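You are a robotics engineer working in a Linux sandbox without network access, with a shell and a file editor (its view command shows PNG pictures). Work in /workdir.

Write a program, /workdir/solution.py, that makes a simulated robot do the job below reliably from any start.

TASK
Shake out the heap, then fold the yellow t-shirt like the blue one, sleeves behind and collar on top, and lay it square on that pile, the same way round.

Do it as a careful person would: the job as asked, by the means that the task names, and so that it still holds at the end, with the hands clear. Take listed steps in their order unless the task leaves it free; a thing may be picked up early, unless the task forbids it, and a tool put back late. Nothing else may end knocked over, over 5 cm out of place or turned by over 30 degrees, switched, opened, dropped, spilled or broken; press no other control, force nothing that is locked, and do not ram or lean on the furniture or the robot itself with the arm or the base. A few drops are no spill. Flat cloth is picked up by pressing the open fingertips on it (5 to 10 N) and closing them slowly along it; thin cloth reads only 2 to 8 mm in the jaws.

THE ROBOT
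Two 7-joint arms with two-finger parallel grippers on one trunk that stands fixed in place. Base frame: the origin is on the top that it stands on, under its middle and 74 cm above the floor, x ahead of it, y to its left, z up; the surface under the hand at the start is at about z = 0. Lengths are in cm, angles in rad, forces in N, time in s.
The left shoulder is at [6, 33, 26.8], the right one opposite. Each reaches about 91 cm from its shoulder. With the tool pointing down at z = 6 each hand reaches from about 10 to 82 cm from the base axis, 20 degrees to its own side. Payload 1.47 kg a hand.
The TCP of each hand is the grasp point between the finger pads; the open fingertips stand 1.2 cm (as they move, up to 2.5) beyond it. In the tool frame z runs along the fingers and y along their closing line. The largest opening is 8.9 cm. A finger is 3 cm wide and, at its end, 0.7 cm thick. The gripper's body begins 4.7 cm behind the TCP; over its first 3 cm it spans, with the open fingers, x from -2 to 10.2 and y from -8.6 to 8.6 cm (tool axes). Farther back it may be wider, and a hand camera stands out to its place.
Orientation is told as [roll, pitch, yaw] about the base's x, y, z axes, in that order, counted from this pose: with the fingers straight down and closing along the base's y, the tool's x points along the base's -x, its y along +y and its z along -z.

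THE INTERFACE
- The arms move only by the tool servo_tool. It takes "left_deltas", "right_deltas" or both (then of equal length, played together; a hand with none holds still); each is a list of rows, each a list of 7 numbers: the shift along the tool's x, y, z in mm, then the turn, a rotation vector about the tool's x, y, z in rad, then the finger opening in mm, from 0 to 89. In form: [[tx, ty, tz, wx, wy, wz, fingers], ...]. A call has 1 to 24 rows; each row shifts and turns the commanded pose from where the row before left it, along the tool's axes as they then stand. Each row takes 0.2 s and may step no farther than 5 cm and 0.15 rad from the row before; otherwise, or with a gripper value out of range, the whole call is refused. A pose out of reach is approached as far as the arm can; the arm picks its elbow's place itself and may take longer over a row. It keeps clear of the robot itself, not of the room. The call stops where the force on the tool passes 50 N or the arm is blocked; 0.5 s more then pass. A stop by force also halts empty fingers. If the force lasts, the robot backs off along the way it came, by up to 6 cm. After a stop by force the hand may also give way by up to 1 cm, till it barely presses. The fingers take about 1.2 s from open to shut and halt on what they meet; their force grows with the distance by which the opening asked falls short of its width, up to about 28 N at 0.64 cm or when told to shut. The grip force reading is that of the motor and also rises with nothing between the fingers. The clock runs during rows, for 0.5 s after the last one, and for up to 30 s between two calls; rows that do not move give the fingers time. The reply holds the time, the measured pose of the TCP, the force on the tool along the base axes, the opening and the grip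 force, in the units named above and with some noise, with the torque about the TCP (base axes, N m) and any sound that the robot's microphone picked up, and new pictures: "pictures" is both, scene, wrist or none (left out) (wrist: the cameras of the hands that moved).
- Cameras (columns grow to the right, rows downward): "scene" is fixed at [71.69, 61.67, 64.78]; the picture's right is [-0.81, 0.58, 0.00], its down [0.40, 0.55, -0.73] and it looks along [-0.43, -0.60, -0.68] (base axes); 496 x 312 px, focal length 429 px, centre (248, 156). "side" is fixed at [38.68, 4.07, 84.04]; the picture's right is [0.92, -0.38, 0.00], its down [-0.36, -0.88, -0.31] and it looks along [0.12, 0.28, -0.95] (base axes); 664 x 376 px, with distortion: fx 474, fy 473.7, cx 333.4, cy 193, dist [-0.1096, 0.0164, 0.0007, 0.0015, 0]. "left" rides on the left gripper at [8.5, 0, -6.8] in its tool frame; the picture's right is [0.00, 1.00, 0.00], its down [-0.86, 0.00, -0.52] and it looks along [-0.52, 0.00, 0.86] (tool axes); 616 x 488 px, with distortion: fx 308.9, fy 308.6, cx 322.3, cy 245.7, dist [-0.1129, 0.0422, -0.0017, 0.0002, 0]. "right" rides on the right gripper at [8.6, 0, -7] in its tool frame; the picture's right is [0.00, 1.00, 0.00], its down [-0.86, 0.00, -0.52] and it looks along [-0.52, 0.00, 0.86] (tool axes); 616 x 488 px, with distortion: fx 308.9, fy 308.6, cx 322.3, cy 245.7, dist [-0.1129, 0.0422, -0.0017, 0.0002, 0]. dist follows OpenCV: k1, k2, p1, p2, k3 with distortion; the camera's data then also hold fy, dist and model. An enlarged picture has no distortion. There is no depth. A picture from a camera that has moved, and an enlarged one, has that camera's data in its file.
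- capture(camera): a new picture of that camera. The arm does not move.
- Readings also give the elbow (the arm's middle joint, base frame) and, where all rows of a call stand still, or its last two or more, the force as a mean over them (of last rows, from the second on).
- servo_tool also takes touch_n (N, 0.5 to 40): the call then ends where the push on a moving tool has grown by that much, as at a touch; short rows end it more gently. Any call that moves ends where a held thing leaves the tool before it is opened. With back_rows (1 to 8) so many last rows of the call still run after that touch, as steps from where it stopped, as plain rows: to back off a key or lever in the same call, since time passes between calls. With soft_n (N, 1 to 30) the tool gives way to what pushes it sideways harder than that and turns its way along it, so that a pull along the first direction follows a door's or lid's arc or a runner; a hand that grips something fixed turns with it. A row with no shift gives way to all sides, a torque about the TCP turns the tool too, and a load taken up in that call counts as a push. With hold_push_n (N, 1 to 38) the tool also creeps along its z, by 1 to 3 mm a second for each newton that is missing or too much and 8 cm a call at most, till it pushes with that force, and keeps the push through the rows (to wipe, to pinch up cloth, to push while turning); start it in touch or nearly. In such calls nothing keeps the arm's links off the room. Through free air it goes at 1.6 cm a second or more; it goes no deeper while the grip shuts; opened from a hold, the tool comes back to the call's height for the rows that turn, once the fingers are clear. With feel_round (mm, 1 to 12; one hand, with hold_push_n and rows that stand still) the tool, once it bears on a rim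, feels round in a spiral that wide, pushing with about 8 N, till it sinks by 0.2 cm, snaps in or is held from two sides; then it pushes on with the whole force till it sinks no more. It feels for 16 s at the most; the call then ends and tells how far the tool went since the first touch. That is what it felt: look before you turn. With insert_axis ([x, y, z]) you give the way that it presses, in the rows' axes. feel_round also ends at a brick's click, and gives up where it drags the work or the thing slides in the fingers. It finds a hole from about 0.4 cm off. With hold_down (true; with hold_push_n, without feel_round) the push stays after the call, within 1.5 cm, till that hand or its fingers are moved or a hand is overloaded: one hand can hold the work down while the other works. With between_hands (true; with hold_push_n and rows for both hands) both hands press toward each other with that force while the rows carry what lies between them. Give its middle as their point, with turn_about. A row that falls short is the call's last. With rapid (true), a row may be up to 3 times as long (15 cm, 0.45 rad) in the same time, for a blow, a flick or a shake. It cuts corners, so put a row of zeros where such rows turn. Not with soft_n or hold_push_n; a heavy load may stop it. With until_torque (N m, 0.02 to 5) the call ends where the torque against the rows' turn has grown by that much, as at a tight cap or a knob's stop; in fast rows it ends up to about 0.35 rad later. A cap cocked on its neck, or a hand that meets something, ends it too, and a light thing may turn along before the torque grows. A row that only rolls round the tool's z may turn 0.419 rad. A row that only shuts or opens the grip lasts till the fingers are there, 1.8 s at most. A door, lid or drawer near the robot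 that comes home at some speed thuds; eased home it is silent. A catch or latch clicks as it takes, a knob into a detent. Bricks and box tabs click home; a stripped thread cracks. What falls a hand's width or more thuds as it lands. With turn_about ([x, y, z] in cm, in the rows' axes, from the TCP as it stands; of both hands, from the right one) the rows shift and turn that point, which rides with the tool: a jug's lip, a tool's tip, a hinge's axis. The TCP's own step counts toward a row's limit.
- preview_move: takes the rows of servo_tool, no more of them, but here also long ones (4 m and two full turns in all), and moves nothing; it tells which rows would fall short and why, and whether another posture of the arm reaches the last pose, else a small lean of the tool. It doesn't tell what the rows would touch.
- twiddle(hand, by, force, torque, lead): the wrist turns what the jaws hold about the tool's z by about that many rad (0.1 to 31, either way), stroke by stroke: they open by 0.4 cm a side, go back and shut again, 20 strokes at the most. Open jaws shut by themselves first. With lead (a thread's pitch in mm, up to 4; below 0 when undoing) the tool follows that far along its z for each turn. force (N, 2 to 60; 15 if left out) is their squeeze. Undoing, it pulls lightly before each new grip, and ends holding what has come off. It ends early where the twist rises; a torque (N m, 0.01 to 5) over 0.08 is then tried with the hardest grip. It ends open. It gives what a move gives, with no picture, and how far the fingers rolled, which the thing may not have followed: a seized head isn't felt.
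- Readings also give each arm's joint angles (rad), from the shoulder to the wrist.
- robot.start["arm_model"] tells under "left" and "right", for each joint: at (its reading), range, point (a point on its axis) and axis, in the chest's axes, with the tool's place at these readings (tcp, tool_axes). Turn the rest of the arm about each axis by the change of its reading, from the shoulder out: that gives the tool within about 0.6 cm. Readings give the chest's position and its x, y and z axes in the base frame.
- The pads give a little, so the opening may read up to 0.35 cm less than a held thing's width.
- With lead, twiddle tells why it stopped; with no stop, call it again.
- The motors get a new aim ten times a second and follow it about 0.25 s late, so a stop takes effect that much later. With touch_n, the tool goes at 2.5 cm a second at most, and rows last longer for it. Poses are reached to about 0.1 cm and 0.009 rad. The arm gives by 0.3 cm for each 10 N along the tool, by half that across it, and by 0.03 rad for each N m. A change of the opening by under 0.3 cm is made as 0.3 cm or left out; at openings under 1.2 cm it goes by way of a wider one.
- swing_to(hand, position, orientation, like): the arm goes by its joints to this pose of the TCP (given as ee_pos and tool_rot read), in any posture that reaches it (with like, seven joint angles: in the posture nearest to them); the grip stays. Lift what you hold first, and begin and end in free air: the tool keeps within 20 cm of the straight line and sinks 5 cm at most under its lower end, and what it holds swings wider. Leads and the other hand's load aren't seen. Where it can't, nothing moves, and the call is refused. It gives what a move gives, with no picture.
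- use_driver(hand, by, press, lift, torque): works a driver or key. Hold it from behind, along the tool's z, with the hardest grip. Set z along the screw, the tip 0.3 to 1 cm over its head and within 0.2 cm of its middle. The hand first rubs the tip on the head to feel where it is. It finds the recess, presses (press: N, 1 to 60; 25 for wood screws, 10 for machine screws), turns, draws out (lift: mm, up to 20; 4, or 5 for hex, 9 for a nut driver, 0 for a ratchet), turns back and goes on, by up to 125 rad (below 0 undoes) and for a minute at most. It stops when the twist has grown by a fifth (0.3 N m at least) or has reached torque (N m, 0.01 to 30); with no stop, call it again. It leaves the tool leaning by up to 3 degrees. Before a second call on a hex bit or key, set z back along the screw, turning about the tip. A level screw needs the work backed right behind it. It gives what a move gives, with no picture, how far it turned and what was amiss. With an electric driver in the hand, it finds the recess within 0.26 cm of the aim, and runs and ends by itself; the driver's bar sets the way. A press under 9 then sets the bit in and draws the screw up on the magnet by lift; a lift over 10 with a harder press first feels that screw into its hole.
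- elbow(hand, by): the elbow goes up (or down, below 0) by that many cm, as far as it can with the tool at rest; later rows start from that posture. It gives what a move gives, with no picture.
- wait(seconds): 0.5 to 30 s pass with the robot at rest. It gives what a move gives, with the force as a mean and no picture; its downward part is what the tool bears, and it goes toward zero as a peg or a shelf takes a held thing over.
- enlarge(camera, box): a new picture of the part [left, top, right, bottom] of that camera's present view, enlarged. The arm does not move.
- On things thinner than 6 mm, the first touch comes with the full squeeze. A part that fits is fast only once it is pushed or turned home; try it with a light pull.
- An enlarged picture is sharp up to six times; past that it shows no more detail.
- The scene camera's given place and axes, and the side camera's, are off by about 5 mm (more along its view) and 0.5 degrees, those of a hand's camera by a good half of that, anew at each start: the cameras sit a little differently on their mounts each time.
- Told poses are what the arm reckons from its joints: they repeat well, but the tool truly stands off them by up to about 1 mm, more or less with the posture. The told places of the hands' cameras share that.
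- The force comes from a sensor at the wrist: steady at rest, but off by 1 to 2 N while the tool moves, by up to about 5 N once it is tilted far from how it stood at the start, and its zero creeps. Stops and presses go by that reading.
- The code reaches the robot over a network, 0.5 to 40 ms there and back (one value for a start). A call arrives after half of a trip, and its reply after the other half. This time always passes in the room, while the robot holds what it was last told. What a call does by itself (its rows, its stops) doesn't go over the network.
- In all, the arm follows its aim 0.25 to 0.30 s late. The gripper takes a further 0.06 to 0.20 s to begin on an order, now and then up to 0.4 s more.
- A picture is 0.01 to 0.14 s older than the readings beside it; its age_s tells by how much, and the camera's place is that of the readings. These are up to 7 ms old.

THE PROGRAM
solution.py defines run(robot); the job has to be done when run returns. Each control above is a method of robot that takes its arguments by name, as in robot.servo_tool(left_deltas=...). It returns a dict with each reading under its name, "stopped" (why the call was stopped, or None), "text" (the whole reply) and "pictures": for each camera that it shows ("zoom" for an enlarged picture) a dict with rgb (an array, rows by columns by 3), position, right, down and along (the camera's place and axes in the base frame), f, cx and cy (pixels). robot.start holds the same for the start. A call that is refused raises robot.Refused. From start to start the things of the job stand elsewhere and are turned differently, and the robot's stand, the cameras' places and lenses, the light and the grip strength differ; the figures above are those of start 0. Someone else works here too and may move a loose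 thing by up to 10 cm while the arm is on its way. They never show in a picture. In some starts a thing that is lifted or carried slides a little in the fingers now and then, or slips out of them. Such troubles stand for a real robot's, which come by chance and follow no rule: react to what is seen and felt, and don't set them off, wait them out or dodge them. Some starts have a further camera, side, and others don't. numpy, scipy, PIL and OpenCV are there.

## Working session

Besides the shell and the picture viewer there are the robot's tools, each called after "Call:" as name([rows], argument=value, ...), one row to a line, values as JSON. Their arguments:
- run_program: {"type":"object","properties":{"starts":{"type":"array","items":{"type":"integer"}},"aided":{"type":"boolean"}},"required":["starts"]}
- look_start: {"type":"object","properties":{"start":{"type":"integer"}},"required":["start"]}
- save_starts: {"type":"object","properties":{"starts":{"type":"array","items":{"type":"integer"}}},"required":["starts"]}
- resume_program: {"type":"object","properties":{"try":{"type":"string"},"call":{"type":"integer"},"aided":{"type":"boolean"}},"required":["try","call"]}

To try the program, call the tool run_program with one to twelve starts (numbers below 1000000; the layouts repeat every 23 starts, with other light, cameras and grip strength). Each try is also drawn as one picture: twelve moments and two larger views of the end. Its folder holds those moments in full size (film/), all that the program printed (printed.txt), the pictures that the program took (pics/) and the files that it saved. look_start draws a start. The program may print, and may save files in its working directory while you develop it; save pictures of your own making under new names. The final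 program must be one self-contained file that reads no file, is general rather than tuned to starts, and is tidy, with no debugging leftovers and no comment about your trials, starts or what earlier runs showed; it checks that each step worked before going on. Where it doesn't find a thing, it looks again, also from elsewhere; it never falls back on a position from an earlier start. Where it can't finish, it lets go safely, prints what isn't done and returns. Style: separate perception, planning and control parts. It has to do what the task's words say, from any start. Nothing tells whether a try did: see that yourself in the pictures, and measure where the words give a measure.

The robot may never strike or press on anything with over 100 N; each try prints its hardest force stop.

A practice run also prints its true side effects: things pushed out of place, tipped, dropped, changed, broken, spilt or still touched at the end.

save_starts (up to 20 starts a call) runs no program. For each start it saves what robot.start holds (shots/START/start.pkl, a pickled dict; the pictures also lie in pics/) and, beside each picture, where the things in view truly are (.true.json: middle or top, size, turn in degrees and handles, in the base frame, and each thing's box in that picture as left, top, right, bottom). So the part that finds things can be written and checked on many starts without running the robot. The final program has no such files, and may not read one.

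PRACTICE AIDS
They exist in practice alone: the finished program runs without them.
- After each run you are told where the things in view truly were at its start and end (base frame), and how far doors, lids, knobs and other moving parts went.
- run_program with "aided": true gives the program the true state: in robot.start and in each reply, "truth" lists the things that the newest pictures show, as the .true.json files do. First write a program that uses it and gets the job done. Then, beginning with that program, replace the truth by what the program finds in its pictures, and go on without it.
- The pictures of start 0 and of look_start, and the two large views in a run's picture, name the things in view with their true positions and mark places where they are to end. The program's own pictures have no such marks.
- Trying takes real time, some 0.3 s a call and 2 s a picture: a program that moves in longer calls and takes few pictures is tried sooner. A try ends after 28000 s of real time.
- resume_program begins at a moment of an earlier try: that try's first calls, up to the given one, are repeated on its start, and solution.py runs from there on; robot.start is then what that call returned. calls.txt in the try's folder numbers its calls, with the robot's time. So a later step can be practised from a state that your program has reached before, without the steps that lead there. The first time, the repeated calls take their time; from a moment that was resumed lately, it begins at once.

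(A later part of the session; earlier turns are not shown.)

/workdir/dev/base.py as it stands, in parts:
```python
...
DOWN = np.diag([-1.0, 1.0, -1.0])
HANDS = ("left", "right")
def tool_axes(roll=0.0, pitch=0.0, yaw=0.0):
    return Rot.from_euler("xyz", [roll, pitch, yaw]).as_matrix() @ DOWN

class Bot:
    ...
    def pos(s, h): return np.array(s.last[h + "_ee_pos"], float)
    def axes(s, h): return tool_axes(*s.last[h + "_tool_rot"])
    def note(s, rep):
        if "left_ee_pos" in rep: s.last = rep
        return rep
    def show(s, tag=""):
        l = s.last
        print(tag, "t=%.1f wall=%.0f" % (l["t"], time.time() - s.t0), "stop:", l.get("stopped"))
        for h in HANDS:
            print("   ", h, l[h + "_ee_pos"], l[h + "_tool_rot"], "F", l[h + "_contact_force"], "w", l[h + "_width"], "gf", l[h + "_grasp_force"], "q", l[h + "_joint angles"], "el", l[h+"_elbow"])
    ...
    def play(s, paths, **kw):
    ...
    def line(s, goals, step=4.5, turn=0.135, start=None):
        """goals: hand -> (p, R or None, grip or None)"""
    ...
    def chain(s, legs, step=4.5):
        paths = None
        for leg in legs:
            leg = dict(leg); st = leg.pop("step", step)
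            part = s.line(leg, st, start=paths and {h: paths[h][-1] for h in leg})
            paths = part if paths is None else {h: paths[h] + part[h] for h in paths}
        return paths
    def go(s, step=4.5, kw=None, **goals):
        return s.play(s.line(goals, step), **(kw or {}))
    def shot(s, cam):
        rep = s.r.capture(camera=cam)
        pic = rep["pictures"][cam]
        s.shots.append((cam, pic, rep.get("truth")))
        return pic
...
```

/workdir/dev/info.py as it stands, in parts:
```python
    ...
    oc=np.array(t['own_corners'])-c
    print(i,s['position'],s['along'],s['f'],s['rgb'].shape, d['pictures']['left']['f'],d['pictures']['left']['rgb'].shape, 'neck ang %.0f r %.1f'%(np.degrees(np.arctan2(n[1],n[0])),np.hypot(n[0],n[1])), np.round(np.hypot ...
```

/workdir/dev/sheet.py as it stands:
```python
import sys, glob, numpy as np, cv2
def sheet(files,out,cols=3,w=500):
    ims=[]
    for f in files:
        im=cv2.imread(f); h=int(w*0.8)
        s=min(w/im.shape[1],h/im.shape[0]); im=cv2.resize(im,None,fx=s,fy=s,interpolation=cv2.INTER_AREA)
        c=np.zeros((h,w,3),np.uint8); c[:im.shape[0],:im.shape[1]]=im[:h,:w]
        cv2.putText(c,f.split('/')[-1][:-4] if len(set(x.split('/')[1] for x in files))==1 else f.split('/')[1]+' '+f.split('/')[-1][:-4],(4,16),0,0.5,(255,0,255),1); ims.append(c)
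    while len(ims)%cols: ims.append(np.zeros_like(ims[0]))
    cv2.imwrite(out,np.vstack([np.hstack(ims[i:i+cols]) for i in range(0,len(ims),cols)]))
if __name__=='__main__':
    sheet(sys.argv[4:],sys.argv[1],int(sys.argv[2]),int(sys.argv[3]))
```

View /workdir/view/a.png

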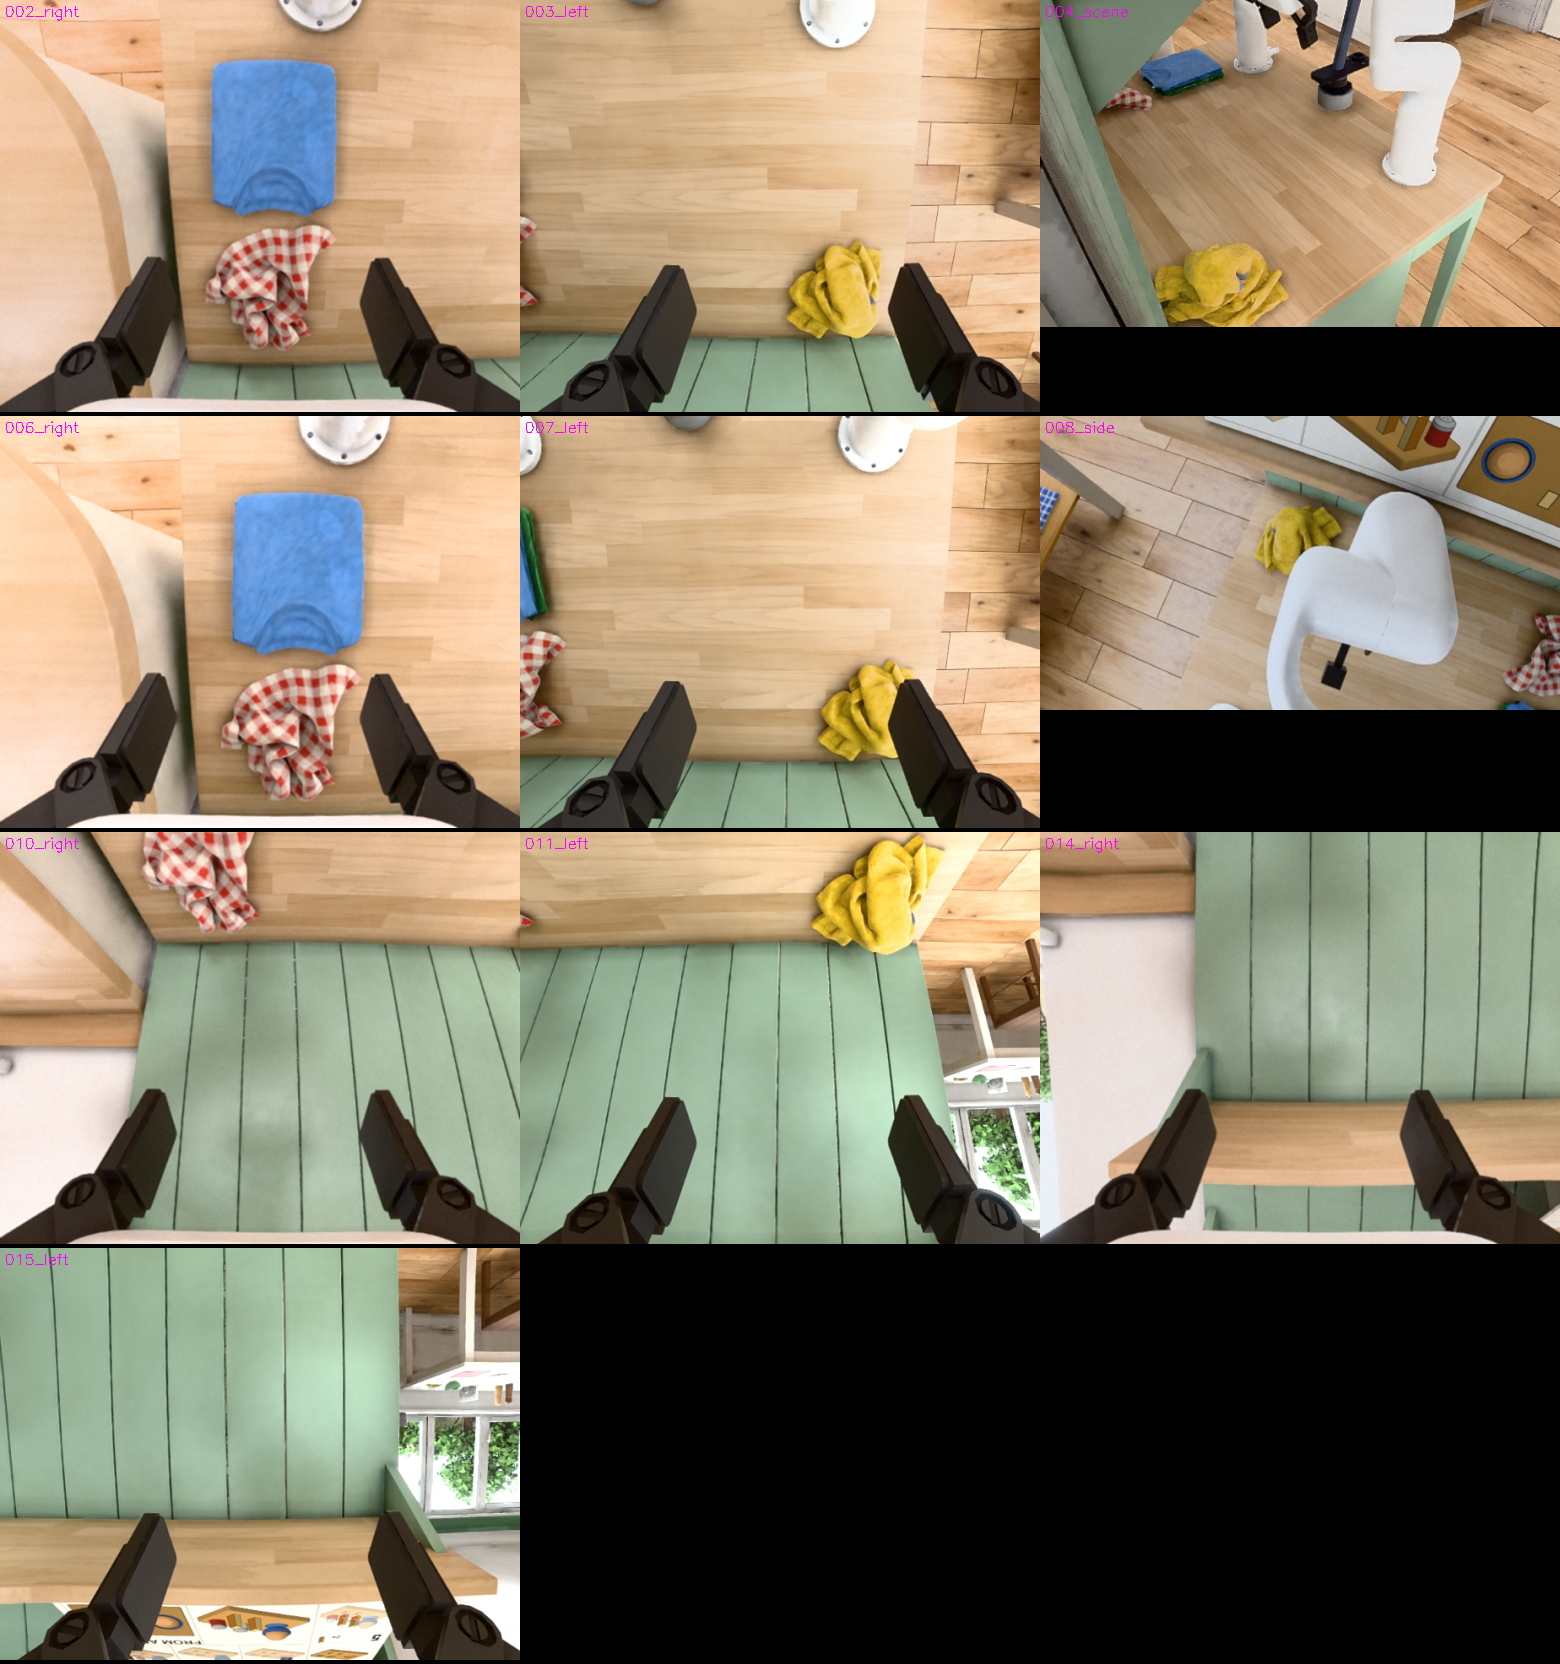

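```bash
cd /workdir; cat > dev/cam.py <<'E'
def project(pic, pts):
    d = np.asarray(pts, float) - pic["position"]
    z = d @ np.asarray(pic["along"])
    zs = np.maximum(z, 1e-3)
    x, y = d @ np.asarray(pic["right"]) / zs, d @ np.asarray(pic["down"]) / zs
    ok = (z > 1) & (x * x + y * y < 2.6)
    if pic.get("dist") is not None:
        k1, k2, p1, p2, k3 = pic["dist"]
        r2 = x * x + y * y
        g = 1 + r2 * (k1 + r2 * (k2 + r2 * k3))
        x, y = x * g + 2 * p1 * x * y + p2 * (r2 + 2 * x * x), y * g + p1 * (r2 + 2 * y * y) + 2 * p2 * x * y
    uv = np.stack([pic["cx"] + pic["f"] * x, pic["cy"] + pic.get("fy", pic["f"]) * y], -1)
    uv[~ok] = -1e4
    return uv

def rays(pic, uv):
    K = np.array([[pic["f"], 0, pic["cx"]], [0, pic.get("fy", pic["f"]), pic["cy"]], [0, 0, 1.0]])
    dist = np.array(pic["dist"], float) if pic.get("dist") is not None else np.zeros(5)
    n = cv2.undistortPointsIter(np.asarray(uv, float).reshape(-1, 1, 2), K, dist, None, None, (3, 30, 1e-6)).reshape(-1, 2)
    d = n[:, :1] * np.asarray(pic["right"]) + n[:, 1:] * np.asarray(pic["down"]) + np.asarray(pic["along"])
    return d / np.linalg.norm(d, axis=1, keepdims=True)

def on_plane(pic, uv, z=0.0):
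    d = rays(pic, uv)
    return pic["position"] + d * ((z - pic["position"][2]) / d[:, 2:3])

def ortho(pic, z=0.0, res=0.2, xr=(-10, 85), yr=(-70, 60)):
    X, Y = np.meshgrid(np.arange(xr[1], xr[0], -res), np.arange(yr[1], yr[0], -res), indexing="ij")
    uv = project(pic, np.stack([X, Y, np.full_like(X, z)], -1)).astype(np.float32)
    return cv2.remap(np.ascontiguousarray(pic["rgb"]), uv[..., 0], uv[..., 1], cv2.INTER_LINEAR)

def grid(im, res=0.2, xr=(-10, 85), yr=(-70, 60)):
    im = im.copy()
    for x in range(int(math.ceil(xr[0] / 10)) * 10, int(xr[1]) + 1, 10):
        r = int((xr[1] - x) / res); cv2.line(im, (0, r), (im.shape[1], r), (0, 255, 255), 1); cv2.putText(im, str(x), (2, r - 2), 0, 0.4, (255, 0, 255), 1)
    for y in range(int(math.ceil(yr[0] / 10)) * 10, int(yr[1]) + 1, 10):
        c = int((yr[1] - y) / res); cv2.line(im, (c, 0), (c, im.shape[0]), (0, 255, 255), 1); cv2.putText(im, str(y), (c + 2, 12), 0, 0.4, (255, 0, 255), 1)
    return im
E
cat > dev/util.py <<'E'
import json, math, pickle, glob, numpy as np, cv2
from PIL import Image
exec(open('/workdir/dev/cam.py').read())
def load(path):
    path=path.replace('.png','').replace('.json','')
    p=json.load(open(path+'.json'))
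    for k in ('position','right','down','along'): p[k]=np.array(p[k],float)
    p['rgb']=np.array(Image.open(path+'.png').convert('RGB')); return p
def save(name,im): Image.fromarray(im).save('/workdir/view/'+name+'.png')
def tri(obs):
    A=np.zeros((3,3)); b=np.zeros(3)
    for p,uv in obs:
        d=rays(p,[uv])[0]; M=np.eye(3)-np.outer(d,d); A+=M; b+=M@p['position']
    return np.linalg.solve(A,b)
E
cat > dev/t.py <<'E'
import sys; sys.path.insert(0,'dev')
from util import *
P='runs/003_start8/pics/'
a=ortho(load(P+'002_right')); b=ortho(load(P+'003_left'))
m=b.copy(); c=int((60+22)/0.2); m[:,c:]=a[:,c:]
save('a',cv2.resize(grid(m),None,fx=1.6,fy=1.6))
s=616/507.
# wall foot
print(on_plane(load(P+'011_left'),[(300,139),(480,140)]))
# shelf/wall junction and front edge
p=load(P+'015_left'); 
def atx(p,uv,x):
    d=rays(p,[uv])[0]; return p['position']+d*(x-p['position'][0])/d[0]
def atz(p,uv,x):
    d=rays(p,[uv])[0]; return p['position']+d*(x-p['position'][2])/d[2]
j=atx(p,(300,335),73.5); print(j); print(atz(p,(300,400),j[2]),atz(p,(606,406),j[2])); print('bracket low',atx(p,(474,266),73.5),'front',atz(p,(545,368),j[2]))
E
python3 dev/t.py
```

```text
[[74.35011803 15.4150111   0.        ]
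 [73.75518832 51.68466297  0.        ]]
[73.5        21.62780348 63.53640563]
[54.44307389 22.84327521 63.53640563] [51.56188573 53.26477988 63.53640563]
bracket low [73.5        50.23668068 52.41077639] front [59.6250586  53.13181258 63.53640563]
```

View /workdir/view/a.png

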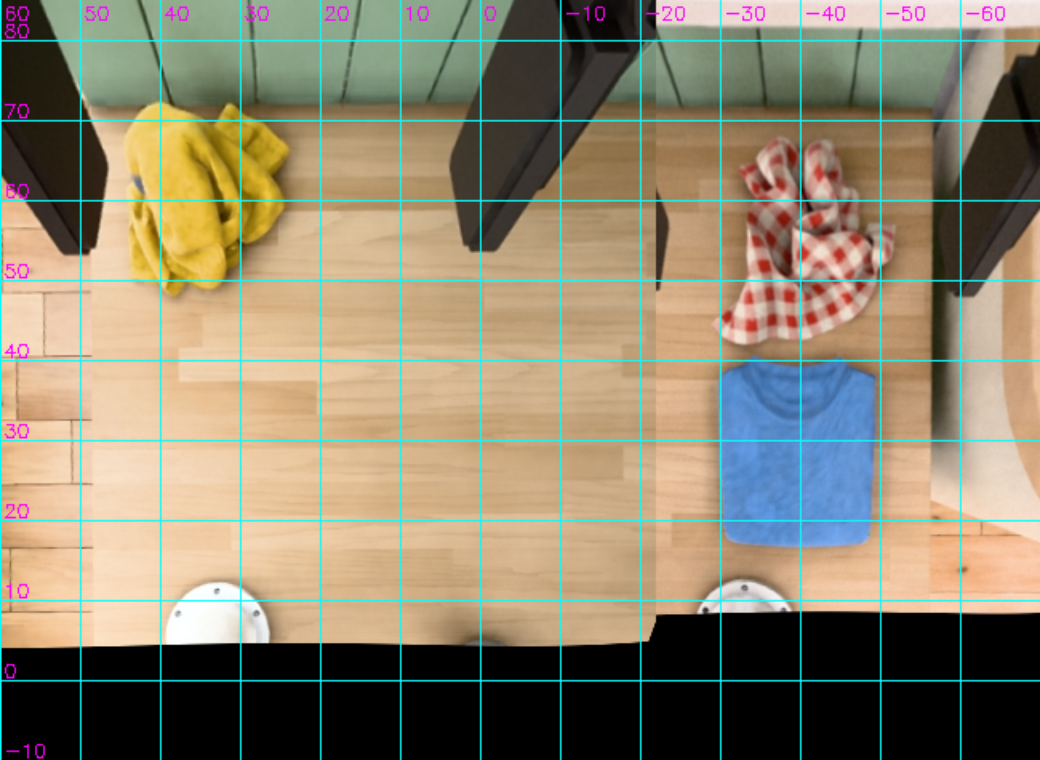

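```bash
cd /workdir; cat > dev/kin.py <<'E'
class Chain:
    def __init__(s, model, chest):
        s.at = np.array(model["at"]); s.range = np.array(model["range"])
        s.point = np.array(model["point"]) + chest; s.axis = np.array(model["axis"])
        s.axis /= np.linalg.norm(s.axis, axis=1, keepdims=True)
        s.tcp = np.array(model["tcp"]) + chest; s.tool = np.array(model["tool_axes"]).T
    def fk(s, q):
        R, t = np.eye(3), np.zeros(3); P = []; A = []
        for i in range(7):
            P.append(R @ s.point[i] + t); A.append(R @ s.axis[i])
            Q = cv2.Rodrigues(s.axis[i] * (q[i] - s.at[i]))[0]
            t = t + R @ (s.point[i] - Q @ s.point[i]); R = R @ Q
        return R @ s.tcp + t, R @ s.tool, np.array(P), np.array(A)
    def ik(s, p, R, q0, it=60, rest=None):
        q = np.array(q0, float)
        for _ in range(it):
            pp, RR, P, A = s.fk(q)
            e = np.r_[(p - pp) / 30, cv2.Rodrigues(R @ RR.T)[0].ravel()]
            J = np.vstack([np.cross(A, pp - P).T / 30, A.T])
            Ji = J.T @ np.linalg.inv(J @ J.T + 1e-3 * np.eye(6))
            dq = Ji @ e
            if rest is not None: dq += (np.eye(7) - Ji @ J) @ (0.2 * (rest - q) * np.array([0, 0, 1, 0, 0, 0, 0]))
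            q = np.clip(q + dq * min(1, 0.4 / (np.abs(dq).max() + 1e-9)), s.range[:, 0], s.range[:, 1])
            if np.abs(dq).max() < 1e-4: break
        pp, RR, _, _ = s.fk(q)
        return q, np.linalg.norm(p - pp), np.linalg.norm(cv2.Rodrigues(R @ RR.T)[0])

def aim(z, x):
    """tool axes with z along z, and x (camera side) as near to x as possible"""
    z = np.array(z, float); z /= np.linalg.norm(z)
    x = np.array(x, float); x = x - z * (x @ z); x /= np.linalg.norm(x)
    return np.column_stack([x, np.cross(z, x), z])
E
cat > dev/t.py <<'E'
import sys; sys.path.insert(0,'dev')
exec(open('dev/base.py').read()); exec(open('dev/kin.py').read())
np.set_printoptions(precision=2,suppress=True,linewidth=150)
for i in range(23):
    d=pickle.load(open(f'shots/{i}/start.pkl','rb')); print(i,d['left_joint angles'],d['right_joint angles'])
d=pickle.load(open('shots/8/start.pkl','rb'))
C={h:Chain(d['arm_model'][h],np.array([0,0,26.8])) for h in HANDS}
for h in HANDS:
    print(h,C[h].fk(np.zeros(7)))
print(C['left'].fk([-0.805, -1.595, 0.37, 2.553, 0.977, 1.168, 2.632])[:2],tool_axes(0.01,-1.098,0))
E
python3 dev/t.py
```

```text
0 [1.114, -0.946, -0.824, 2.285, -0.639, 1.602, -2.616] [0.511, 0.393, 0.232, 1.421, -0.091, 1.339, -2.393]
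1 [-0.7, -0.513, 0.386, 2.183, 0.187, 1.442, 2.758] [0.126, 0.269, 0.522, 1.627, -0.14, 1.283, -2.47]
2 [-1.272, -0.475, 0.878, 2.08, 0.365, 1.389, 2.62] [0.716, -0.002, 0.086, 1.696, 0.0, 1.447, -2.339]
3 [0.953, -0.866, -0.543, 2.269, -0.405, 1.653, -2.597] [0.295, 0.328, 0.391, 1.466, -0.126, 1.37, -2.447]
4 [-1.227, -0.36, 0.77, 2.087, 0.255, 1.325, 2.588] [0.639, 0.216, 0.106, 1.63, -0.023, 1.297, -2.393]
5 [-0.618, -0.429, 0.229, 2.082, 0.094, 1.48, 2.723] [0.452, 0.089, 0.208, 1.723, -0.019, 1.332, -2.478]
6 [-0.824, -0.398, 0.22, 2.164, 0.086, 1.365, 2.501] [0.75, 0.339, 0.077, 1.408, -0.026, 1.395, -2.314]
7 [-0.604, -0.62, 0.326, 2.215, 0.187, 1.522, 2.796] [0.752, 0.033, 0.079, 1.794, -0.003, 1.314, -2.307]
8 [-0.918, -0.393, 0.225, 2.002, 0.086, 1.524, 2.429] [0.532, 0.168, 0.187, 1.597, -0.031, 1.381, -2.417]
9 [0.96, -0.806, -0.55, 2.262, -0.389, 1.606, -2.595] [0.429, 0.309, 0.279, 1.468, -0.086, 1.377, -2.429]
10 [-0.792, -0.346, 0.3, 2.192, 0.105, 1.285, 2.602] [0.829, -0.119, 0.105, 1.766, 0.012, 1.494, -2.21]
11 [-0.97, -0.639, 0.698, 2.258, 0.4, 1.414, 2.697] [0.651, -0.124, 0.072, 2.018, 0.009, 1.25, -2.423]
12 [-0.883, -0.396, 0.571, 2.108, 0.215, 1.375, 2.752] [0.661, 0.253, 0.11, 1.597, -0.031, 1.295, -2.365]
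13 [-0.873, -0.764, 0.501, 2.299, 0.34, 1.543, 2.637] [0.756, 0.051, 0.087, 1.784, -0.003, 1.306, -2.297]
14 [-0.688, -0.51, 0.241, 2.129, 0.117, 1.51, 2.656] [0.742, -0.007, 0.061, 1.735, 0.0, 1.414, -2.339]
15 [-0.819, -0.449, 0.344, 2.288, 0.154, 1.283, 2.592] [0.674, -0.091, 0.073, 1.861, 0.007, 1.374, -2.396]
16 [-0.986, -0.34, 0.428, 2.229, 0.148, 1.229, 2.512] [0.602, 0.216, 0.148, 1.454, -0.031, 1.475, -2.391]
17 [-1.009, -0.414, 0.538, 1.99, 0.208, 1.515, 2.62] [0.754, 0.031, 0.065, 1.593, -0.002, 1.518, -2.323]
18 [-0.538, -0.325, 0.159, 2.096, 0.052, 1.368, 2.745] [0.731, -0.007, 0.073, 1.738, 0.0, 1.41, -2.34]
19 [-1.124, -0.422, 0.471, 2.066, 0.188, 1.457, 2.433] [0.759, 0.084, 0.106, 1.765, -0.01, 1.292, -2.272]
20 [-1.012, -0.354, 0.508, 2.128, 0.175, 1.33, 2.567] [0.777, 0.087, 0.082, 1.546, -0.01, 1.511, -2.279]
21 [-0.757, -0.503, 0.377, 2.3, 0.185, 1.319, 2.672] [0.667, -0.113, 0.065, 1.854, 0.007, 1.401, -2.412]
22 [-0.918, -0.759, 0.464, 2.232, 0.312, 1.611, 2.583] [0.618, 0.22, 0.133, 1.627, -0.03, 1.299, -2.384]
left (array([ -4.1 ,  32.99, 115.03]), array([[-1., -0., -0.],
       [ 0., -1., -0.],
       [-0., -0.,  1.]]), array([[  6.  ,  33.  ,  26.8 ],
       [  6.  ,  33.  ,  26.8 ],
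       [  6.  ,  32.99,  56.11],
       [ 11.25,  33.  ,  56.11],
       [  3.5 ,  33.  ,  90.36],
       [  3.5 ,  33.  ,  90.36],
       [ -4.09,  33.  , 100.05]]), array([[ 0.,  0., -1.],
       [ 0.,  1.,  0.],
       [ 0.,  0., -1.],
       [-0.,  1.,  0.],
       [-0.,  0., -1.],
       [ 0.,  1.,  0.],
       [ 0.,  0., -1.]]))
right (array([ -4.1 , -33.  , 115.04]), array([[-1., -0.,  0.],
       [ 0., -1.,  0.],
       [ 0.,  0.,  1.]]), array([[  6.  , -33.  ,  26.8 ],
       [  6.  , -33.  ,  26.8 ],
       [  6.  , -33.  ,  56.1 ],
       [ 11.24, -33.  ,  56.11],
       [  3.5 , -33.  ,  90.36],
       [  3.5 , -33.  ,  90.36],
       [ -4.1 , -33.  , 100.06]]), array([[ 0.,  0.,  1.],
       [ 0.,  1.,  0.],
       [ 0.,  0.,  1.],
       [ 0.,  1., -0.],
       [-0.,  0.,  1.],
       [ 0.,  1., -0.],
       [ 0.,  0.,  1.]]))
(array([34.92, 25.04, 49.94]), array([[-0.46, -0.01,  0.89],
       [ 0.  ,  1.  ,  0.01],
       [-0.89,  0.01, -0.46]])) [[-0.46 -0.01  0.89]
 [ 0.    1.    0.01]
 [-0.89  0.   -0.46]]
```

```bash
cd /workdir; cat > dev/mid.py <<'E'
class Rig(Bot):
    def __init__(s, robot):
        super().__init__(robot)
        m = robot.start.get("arm_model") or pickle.load(open("/workdir/shots/8/start.pkl", "rb"))["arm_model"]
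        s.chain_ = {h: Chain(m[h], np.array([0, 0, 26.8])) for h in HANDS}
    def posture(s, h, p, R):
        c = s.chain_[h]; sg = -1 if h == "left" else 1
        az = math.atan2(p[1] - c.point[0][1], p[0] - c.point[0][0])
        best = None
        for q7 in (0, -2, 2):
            q, e, a = c.ik(np.array(p, float), R, [sg * az, -0.2, 0, 1.8, 0, 1.4, q7], rest=np.zeros(7))
            cost = e + 30 * a + 0.1 * np.abs(q[[2, 4, 6]]).sum()
            if best is None or cost < best[0]: best = (cost, q, e, a)
        return best[1]
    def swing(s, h, p, R):
        q = s.posture(h, p, R)
        rpy = Rot.from_matrix(R @ DOWN).as_euler("xyz")
        try:
            s.note(s.r.swing_to(hand=h, position=[float(v) for v in p], orientation=[float(v) for v in rpy], like=[float(v) for v in q]))
        except s.r.Refused as e:
            print("swing refused", h, p, e)
    def truth(s):
        t = s.last.get("truth")
        if t: print("    truth", {k: t[0][k] for k in ("centre", "own_corners", "neck", "lies_open", "top_z")})
    def hold(s, n=3, **g):
        return s.play({h: [(s.pos(h), s.axes(h), w)] * n for h, w in g.items()})

def look(eye, target, up):
    """tool pose that puts the hand camera at eye, looking at target; the camera's side of the tool toward up"""
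    a = np.array(target, float) - eye; a /= np.linalg.norm(a)
    u = np.array(up, float); u -= a * (u @ a); u /= np.linalg.norm(u)
    z = 0.856 * a + 0.517 * u; x = 0.856 * u - 0.517 * a
    R = aim(z, x)
    return np.array(eye, float) - R @ [8.55, 0, -6.9], R
E
cat > dev/e2.py <<'E'
def run(robot):
    b = Rig(robot)
    c = np.array(robot.start["truth"][0]["centre"])
    b.swing("left", [42, 30, 30], aim([0.2, 0, -1], [0, -1, 0])); b.show("swing")
    b.swing("right", *look([25, -25, 45], [40, 15, 20], [0, 0, 1])); b.show("swing")
    R = aim([0.2, 0, -1], [0, -1, 0])
    b.go(left=([c[0] - 2, c[1], 16], R, 89)); b.show()
    b.go(left=([c[0], c[1], 7], R, 89), step=2); b.show()
    b.shot("left")
    b.hold(1, left=0); b.show("closed")
    b.go(left=([45, 25, 25], R)); b.show("lift"); b.shot("right"); b.truth()
    b.go(left=([38, 15, 52], aim([0.6, -0.4, -0.6], [0, 0, 1]))); b.show("lift"); b.shot("right"); b.shot("scene"); b.shot("side"); b.truth()
    b.note(robot.wait(seconds=2)); b.show("wait"); b.shot("right"); b.truth()
    p, R = b.pos("left"), b.axes("left")
    b.play({"left": [(p + [0, 0, dz], R, 0) for dz in (10, 10, 0, 0, 10, 10, 0, 0, 10, 10, 0, 0)]}, rapid=True); b.show("shake"); b.truth()
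    b.note(robot.wait(seconds=2)); b.shot("right"); b.shot("scene"); b.show("wait"); b.truth()
    b.save()
E
mk(){ cat dev/base.py dev/cam.py dev/kin.py dev/mid.py $1 > solution.py; }; mk dev/e2.py
```

```text
(no output)
```

Call:
run_program(starts=[8], aided=true)

```text
start 8: the program ran to its end; ended at 25 s after 18 calls; force stops 0; side effects: child tee is still touched; picture: runs/004_start8/film.png
truly, at the start (base frame, cm): yellow t-shirt middle [58.5, 34.7, 3.2], its own corners (two of the hem, then the upper outer ends) [[50.7, 33.1, 0.1], [57.8, 35.0, 0.1], [64.8, 25.7, 0.1], [51.9, 41.5, 0.1]], the middle of its top edge [67.1, 33.8, 0.5], 21% lying open
truly, at the end (base frame, cm): yellow t-shirt middle [41.1, 12.0, 44.6], its own corners (two of the hem, then the upper outer ends) [[41.5, 5.6, 40.2], [41.7, 10.6, 43.9], [48.9, 11.2, 38.1], [41.5, 5.2, 30.0]], the middle of its top edge [45.9, 16.9, 35.6], 12% lying open
 q [0.532, 0.168, 0.187, 1.597, -0.031, 1.381, -2.417] el [14.09, -27.11, 54.81]
    truth {'centre': [44.8, 24.5, 16.3], 'own_corners': [[40.9, 23.5, 9.6], [44.5, 25.5, 14.6], [49.1, 19.0, 8.4], [38.3, 26.5, 1.0]], 'neck': [48.4, 25.8, 7.3], 'lies_open': 0.13, 'top_z': 27.1}
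lift t=16.3 wall=106 stop: None
    left [38.05, 15.09, 52.13] [0.003, 0.88, 2.555] F [0.9, -0.8, -0.9] w 0.91 gf 22.7 q [0.122, -0.92, 0.169, 2.297, 0.463, 0.93, -0.419] el [-14.08, 34.62, 48.69]
    right [46.29, 0.97, 31.26] [0.0, 0.0, 0.0] F [-0.1, 0.1, -0.1] w 8.89 gf 0.1 q [0.532, 0.168, 0.188, 1.597, -0.031, 1.379, -2.417] el [14.09, -27.11, 54.81]
    truth {'centre': [41.4, 11.9, 45.0], 'own_corners': [[41.2, 5.4, 40.7], [41.9, 10.7, 43.9], [49.6, 11.1, 38.9], [40.5, 4.5, 30.4]], 'neck': [45.7, 16.9, 35.9], 'lies_open': 0.12, 'top_z': 55.4}
wait t=19.0 wall=129 stop: None
    left [38.05, 15.07, 52.08] [0.002, 0.882, 2.56] F [1.2, -1.1, -0.9] w 0.91 gf 22.6 q [0.119, -0.923, 0.175, 2.3, 0.461, 0.927, -0.412] el [-14.2, 34.52, 48.6]
    right [46.29, 0.97, 31.26] [0.0, 0.0, -0.002] F [-0.1, 0.2, 0.0] w 8.89 gf 0.1 q [0.532, 0.168, 0.188, 1.597, -0.031, 1.379, -2.417] el [14.09, -27.11, 54.81]
    truth {'centre': [41.4, 11.9, 44.9], 'own_corners': [[41.3, 5.3, 40.7], [41.9, 10.7, 43.9], [49.6, 10.8, 38.9], [40.9, 4.5, 30.4]], 'neck': [45.9, 16.8, 35.8], 'lies_open': 0.12, 'top_z': 55.4}
shake t=22.0 wall=159 stop: None
    left [38.07, 15.06, 52.12] [0.002, 0.882, 2.56] F [1.0, -0.8, -0.8] w 0.88 gf 22.1 q [0.126, -0.922, 0.171, 2.3, 0.456, 0.923, -0.407] el [-14.22, 34.59, 48.6]
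    right [46.28, 0.97, 31.26] [0.0, 0.0, 0.0] F [-0.2, 0.2, -0.1] w 8.89 gf 0.1 q [0.532, 0.168, 0.188, 1.597, -0.031, 1.379, -2.417] el [14.09, -27.11, 54.81]
    truth {'centre': [40.9, 12.0, 44.6], 'own_corners': [[41.1, 5.4, 40.2], [41.6, 10.6, 43.9], [48.8, 11.1, 38.1], [40.7, 4.7, 30.0]], 'neck': [45.9, 16.5, 35.5], 'lies_open': 0.12, 'top_z': 55.4}
wait t=24.6 wall=183 stop: None
    left [38.07, 15.06, 52.11] [0.002, 0.882, 2.56] F [1.0, -0.9, -0.8] w 0.88 gf 22.2 q [0.126, -0.922, 0.171, 2.3, 0.454, 0.925, -0.407] el [-14.19, 34.62, 48.7]
    right [46.28, 0.98, 31.26] [0.0, 0.0, 0.0] F [-0.2, 0.3, -0.1] w 8.89 gf 0.0 q [0.532, 0.168, 0.188, 1.597, -0.031, 1.379, -2.417] el [14.09, -27.11, 54.81]
    truth {'centre': [41.1, 12.0, 44.6], 'own_corners': [[41.5, 5.6, 40.2], [41.7, 10.7, 43.9], [48.9, 11.2, 38.1], [41.6, 5.2, 30.0]], 'neck': [45.9, 16.9, 35.6], 'lies_open': 0.12, 'top_z': 55.4}
```

```bash
cd /workdir; R=$(ls -d runs/* | tail -1); cat $R/printed.txt;  python3 dev/sheet.py view/a.png 3 520 $(ls $R/pics/*.png | grep -v 000_)
```

```text
swing t=5.2 wall=7 stop: None
    left [41.95, 29.96, 29.98] [-0.199, 0.0, 1.571] F [0.3, -0.5, -0.4] w 8.89 gf 0.0 q [0.129, -0.567, -0.028, 2.407, -0.04, 1.105, -1.452] el [-5.19, 34.61, 54.29]
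    right [46.29, 0.97, 31.26] [0.0, 0.0, -0.002] F [-0.1, 0.0, 0.0] w 8.89 gf 0.1 q [0.532, 0.168, 0.187, 1.597, -0.031, 1.379, -2.417] el [14.09, -27.11, 54.81]
swing refused right [ 27.46414057 -18.42895847  36.54648449] it found no way there; nothing moved
swing t=5.2 wall=8 stop: None
    left [41.95, 29.96, 29.98] [-0.199, 0.0, 1.571] F [0.3, -0.5, -0.4] w 8.89 gf 0.0 q [0.129, -0.567, -0.028, 2.407, -0.04, 1.105, -1.452] el [-5.19, 34.61, 54.29]
    right [46.29, 0.97, 31.26] [0.0, 0.0, -0.002] F [-0.1, 0.0, 0.0] w 8.89 gf 0.1 q [0.532, 0.168, 0.187, 1.597, -0.031, 1.379, -2.417] el [14.09, -27.11, 54.81]
 t=6.9 wall=11 stop: None
    left [56.52, 34.82, 16.04] [-0.196, 0.0, 1.571] F [0.1, -0.2, 0.2] w 8.89 gf 0.0 q [0.099, 0.079, -0.14, 2.215, 0.031, 0.654, -1.63] el [13.52, 33.02, 55.62]
    right [46.29, 0.97, 31.26] [0.0, 0.0, -0.002] F [-0.1, 0.1, 0.1] w 8.89 gf 0.0 q [0.532, 0.168, 0.187, 1.597, -0.031, 1.379, -2.417] el [14.09, -27.11, 54.81]
 t=8.5 wall=17 stop: None
    left [58.51, 34.68, 6.95] [-0.197, 0.0, 1.57] F [0.1, -0.1, -0.1] w 8.89 gf 0.8 q [0.077, 0.316, -0.106, 2.206, 0.093, 0.426, -1.672] el [20.09, 32.51, 53.01]
    right [46.29, 0.97, 31.26] [0.0, 0.0, -0.002] F [-0.1, 0.1, -0.2] w 8.89 gf 0.1 q [0.532, 0.168, 0.187, 1.597, -0.031, 1.379, -2.417] el [14.09, -27.11, 54.81]
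closed t=11.8 wall=60 stop: None
    left [58.47, 34.68, 6.91] [-0.197, 0.0, 1.569] F [0.3, -0.4, 0.1] w 1.04 gf 26.0 q [0.077, 0.316, -0.106, 2.208, 0.091, 0.424, -1.672] el [20.09, 32.51, 53.01]
    right [46.29, 0.97, 31.26] [0.0, 0.0, -0.002] F [-0.1, 0.2, -0.1] w 8.89 gf 0.0 q [0.532, 0.168, 0.187, 1.597, -0.031, 1.379, -2.417] el [14.09, -27.11, 54.81]
lift t=13.6 wall=81 stop: None
    left [44.97, 24.94, 24.97] [-0.196, -0.002, 1.569] F [0.1, -0.5, -1.1] w 0.99 gf 25.9 q [0.223, -0.398, 0.002, 2.424, -0.054, 0.925, -1.318] el [-0.4, 34.39, 55.8]
    right [46.29, 0.97, 31.25] [0.0, 0.0, -0.002] F [-0.1, 0.1, -0.1] w 8.89 gf 0.1 q [0.532, 0.168, 0.187, 1.597, -0.031, 1.381, -2.417] el [14.09, -27.11, 54.81]
    truth {'centre': [44.8, 24.5, 16.3], 'own_corners': [[40.9, 23.5, 9.6], [44.5, 25.5, 14.6], [49.1, 19.0, 8.4], [38.3, 26.5, 1.0]], 'neck': [48.4, 25.8, 7.3], 'lies_open': 0.13, 'top_z': 27.1}
lift t=16.3 wall=106 stop: None
    left [38.05, 15.09, 52.13] [0.003, 0.88, 2.555] F [0.9, -0.8, -0.9] w 0.91 gf 22.7 q [0.122, -0.92, 0.169, 2.297, 0.463, 0.93, -0.419] el [-14.08, 34.62, 48.69]
    right [46.29, 0.97, 31.26] [0.0, 0.0, 0.0] F [-0.1, 0.1, -0.1] w 8.89 gf 0.1 q [0.532, 0.168, 0.188, 1.597, -0.031, 1.379, -2.417] el [14.09, -27.11, 54.81]
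    truth {'centre': [41.4, 11.9, 45.0], 'own_corners': [[41.2, 5.4, 40.7], [41.9, 10.7, 43.9], [49.6, 11.1, 38.9], [40.5, 4.5, 30.4]], 'neck': [45.7, 16.9, 35.9], 'lies_open': 0.12, 'top_z': 55.4}
wait t=19.0 wall=129 stop: None
    left [38.05, 15.07, 52.08] [0.002, 0.882, 2.56] F [1.2, -1.1, -0.9] w 0.91 gf 22.6 q [0.119, -0.923, 0.175, 2.3, 0.461, 0.927, -0.412] el [-14.2, 34.52, 48.6]
    right [46.29, 0.97, 31.26] [0.0, 0.0, -0.002] F [-0.1, 0.2, 0.0] w 8.89 gf 0.1 q [0.532, 0.168, 0.188, 1.597, -0.031, 1.379, -2.417] el [14.09, -27.11, 54.81]
    truth {'centre': [41.4, 11.9, 44.9], 'own_corners': [[41.3, 5.3, 40.7], [41.9, 10.7, 43.9], [49.6, 10.8, 38.9], [40.9, 4.5, 30.4]], 'neck': [45.9, 16.8, 35.8], 'lies_open': 0.12, 'top_z': 55.4}
shake t=22.0 wall=159 stop: None
    left [38.07, 15.06, 52.12] [0.002, 0.882, 2.56] F [1.0, -0.8, -0.8] w 0.88 gf 22.1 q [0.126, -0.922, 0.171, 2.3, 0.456, 0.923, -0.407] el [-14.22, 34.59, 48.6]
    right [46.28, 0.97, 31.26] [0.0, 0.0, 0.0] F [-0.2, 0.2, -0.1] w 8.89 gf 0.1 q [0.532, 0.168, 0.188, 1.597, -0.031, 1.379, -2.417] el [14.09, -27.11, 54.81]
    truth {'centre': [40.9, 12.0, 44.6], 'own_corners': [[41.1, 5.4, 40.2], [41.6, 10.6, 43.9], [48.8, 11.1, 38.1], [40.7, 4.7, 30.0]], 'neck': [45.9, 16.5, 35.5], 'lies_open': 0.12, 'top_z': 55.4}
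wait t=24.6 wall=183 stop: None
    left [38.07, 15.06, 52.11] [0.002, 0.882, 2.56] F [1.0, -0.9, -0.8] w 0.88 gf 22.2 q [0.126, -0.922, 0.171, 2.3, 0.454, 0.925, -0.407] el [-14.19, 34.62, 48.7]
    right [46.28, 0.98, 31.26] [0.0, 0.0, 0.0] F [-0.2, 0.3, -0.1] w 8.89 gf 0.0 q [0.532, 0.168, 0.188, 1.597, -0.031, 1.379, -2.417] el [14.09, -27.11, 54.81]
    truth {'centre': [41.1, 12.0, 44.6], 'own_corners': [[41.5, 5.6, 40.2], [41.7, 10.7, 43.9], [48.9, 11.2, 38.1], [41.6, 5.2, 30.0]], 'neck': [45.9, 16.9, 35.6], 'lies_open': 0.12, 'top_z': 55.4}
```

View /workdir/view/a.png

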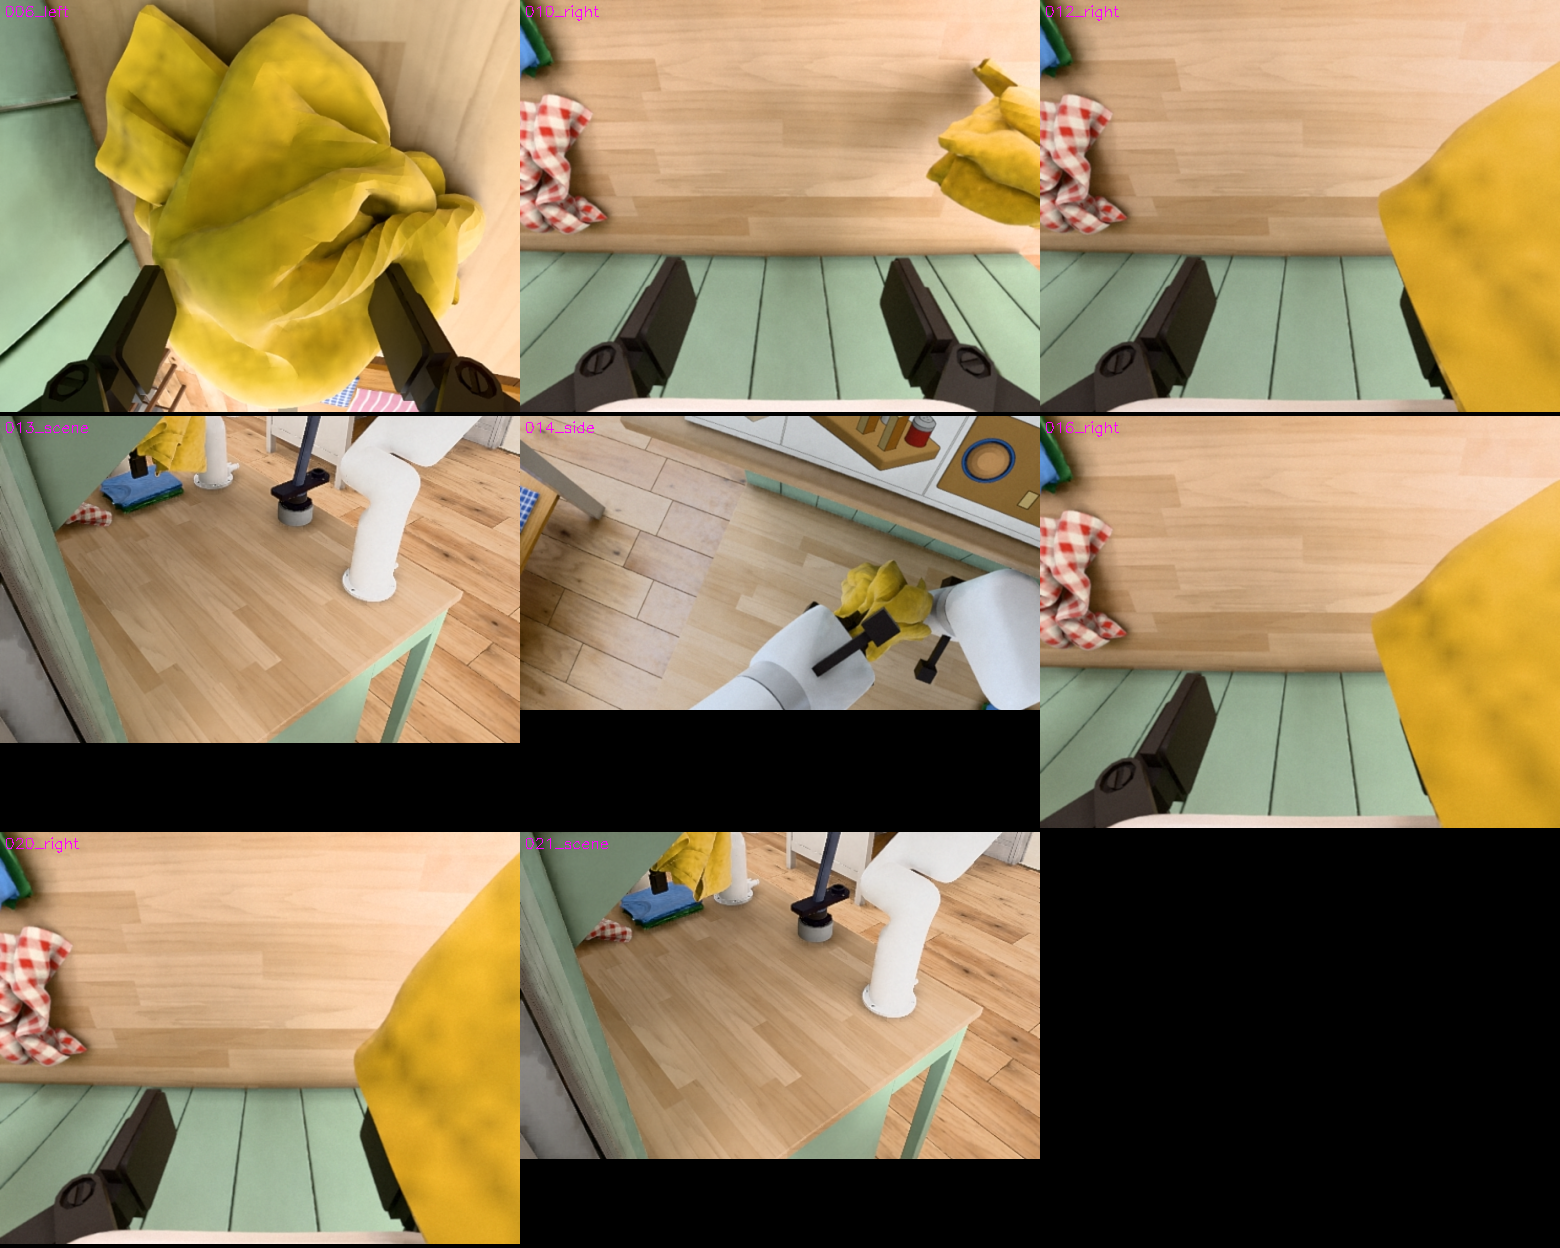

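```bash
cd /workdir; cat >> dev/mid.py <<'E'

def _show(s, tag=""):
    l = s.last
    f = lambda v, n=1: ",".join("%.*f" % (n, x) for x in v)
    print("#%d %s t=%.1f wall=%.0f %s" % (s.n, tag, l["t"], time.time() - s.t0, l.get("stopped") or ""), " | ".join("%s p %s F %s w %.2f g %.0f q %s" % (h[0], f(l[h + "_ee_pos"]), f(l[h + "_contact_force"]), l[h + "_width"], l[h + "_grasp_force"], f(l[h + "_joint angles"])) for h in HANDS))
def _note(s, rep):
    s.n += 1
    if "left_ee_pos" in rep: s.last = rep
    return rep
def _shot(s, cam):
    rep = s.note(s.r.capture(camera=cam)); return rep["pictures"][cam]
def _truth(s):
    t = s.last.get("truth")
    if t:
        print("    truth", t[0]["own_corners"], t[0]["neck"], t[0]["lies_open"]); return t[0]
Bot.show = _show; Bot.note = _note; Bot.n = 0; Bot.shot = _shot; Rig.truth = _truth

def down(ang, lean=(0, 0)):
    """fingers down, the camera toward ang (degrees)"""
    return aim([lean[0], lean[1], -1], [math.cos(math.radians(ang)), math.sin(math.radians(ang)), 0])
def wrap(a): return (a + math.pi) % (2 * math.pi) - math.pi
def ext(w):
    return 1.2 + (math.sqrt(5.5 ** 2 - (w / 20 - 0.85) ** 2) - math.sqrt(5.5 ** 2 - 3.6 ** 2))
def pinch(b, spots, w=40, force=7):
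    """spots: hand -> (xy, R)"""
    b.play(b.chain([{h: ([p[0], p[1], 7], R, w) for h, (p, R) in spots.items()}, dict({h: ([p[0], p[1], ext(w) + 0.6], R, w) for h, (p, R) in spots.items()}, step=3)]))
    b.show("over")
    b.play({h: [(b.pos(h), b.axes(h), g) for g in [w] * 4 + list(np.linspace(w, 0, 8)[1:]) + [0, 0]] for h in spots}, hold_push_n=force)
    b.show("pinched")
E
cat > dev/e3.py <<'E'
def run(robot):
    b = Rig(robot)
    T = robot.start["truth"][0]
    k = int(T["centre"][0] * 10) % 2
    b.go(right=([38, -22, 25], None))
    b.swing("right", [40, -20, 25], down(0)); b.show("swing")
    b.swing("left", [42, 25, 30], down(0)); b.show("swing")
    if abs(T["centre"][0] - 58.5) < 0.1:
        for w in (89, 60, 40, 20, 0):
            b.go(right=([40, -10, 3.5], down(0), w)); b.hold(1, right=w)
            b.go(right=([40, -10, 0], down(0), w), step=0.25, kw=dict(touch_n=6)); b.note(robot.wait(seconds=0.5)); print(w, b.last["right_ee_pos"], b.last["right_contact_force"], b.last["right_width"], ext(w))
        b.go(right=([40, -20, 25], down(0), 89))
    c = np.array(T["centre"][:2]); p = np.array(T["own_corners"][2][:2]); d = (c - p) / np.linalg.norm(c - p)
    ang = math.degrees(math.atan2(d[1], d[0])) - 180
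    R = down(ang, (0.0, 0))
    b.go(left=([*(p + 2 * d), 18], R, 40)); b.shot("left")
    pinch(b, {"left": (p + 2 * d, R)})
    b.shot("left")
    RH = aim([0.55, -0.75, -0.3], [0, 0, 1])
    b.play(b.chain([{"left": ([50, 20, 22], R), "right": ([36, -32, 25], down(0))}, {"left": ([36, 5, 45], aim([0.3, -0.5, -0.8], [0, 0, 1])), "right": ([36, -32, 25], down(0))}, {"left": ([34, 0, 64], RH), "right": ([36, -32, 25], aim([0.2, 1, 0.2], [0, 0, 1]))}]))
    b.show("lifted"); b.shot("right"); b.truth()
    p = b.pos("left")
    b.play({"left": [(p + [0, dy, dz], RH, 0) for dy, dz in ((0, 0), (6, -4), (6, -4), (-6, 2), (-6, 2), (6, -4), (6, -4), (-6, 2), (-6, 2), (0, 0), (0, 0), (0, 0), (0, 0))]}, rapid=True); b.show("shake")
    b.shot("right"); b.shot("scene"); b.truth()
    b.play(b.chain([{"left": ([40, -22, 55], RH), "right": ([36, -42, 30], down(0))}, {"left": ([40, 10, 22], down(-60, (0.1, -0.3))), "right": ([36, -42, 30], down(0))}, {"left": ([40, 30, 10], down(-60)), "right": ([40, -20, 35], aim([0.2, 0.3, -1], [1, 0, 0]))}]))
    b.show("laid"); b.shot("right"); b.shot("side"); T = b.truth()
    oc = np.array(T["own_corners"]); p = oc[np.argmin(oc[:, 1]), :2]; d = b.pos("left")[:2] - p; d /= np.linalg.norm(d)
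    R = down(math.degrees(math.atan2(d[1], d[0])))
    pinch(b, {"right": (p + 2 * d, R)}); b.shot("right")
    b.play(b.chain([{"left": ([40, 28, 12], down(-90)), "right": ([40, -16, 12], down(90))}, {"left": ([40, 28, 36], down(-90)), "right": ([40, -20, 36], down(90))}]))
    b.show("both"); b.shot("scene"); b.shot("side"); b.truth()
    b.play(b.chain([{"left": ([52, 28, 30], down(-90)), "right": ([52, -21, 30], down(90))}, {"left": ([24, 28, 4], down(-90)), "right": ([24, -21, 4], down(90))}]))
    b.show("down"); b.hold(1, left=60, right=60)
    b.play(b.chain([{"left": ([24, 28, 12], None), "right": ([24, -21, 12], None)}, {"left": look([35, 5, 52], [38, 5, 0], [1, 0, 0]), "right": ([36, -42, 30], down(0))}]))
    b.shot("left"); b.shot("scene"); b.truth(); b.show("end")
E
cat > mk.sh <<'E'
cd /workdir; cat dev/base.py dev/cam.py dev/kin.py dev/mid.py $1 > solution.py; python3 -m py_compile solution.py; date
E
sh mk.sh dev/e3.py
```

```text
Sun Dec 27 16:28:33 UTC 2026
```

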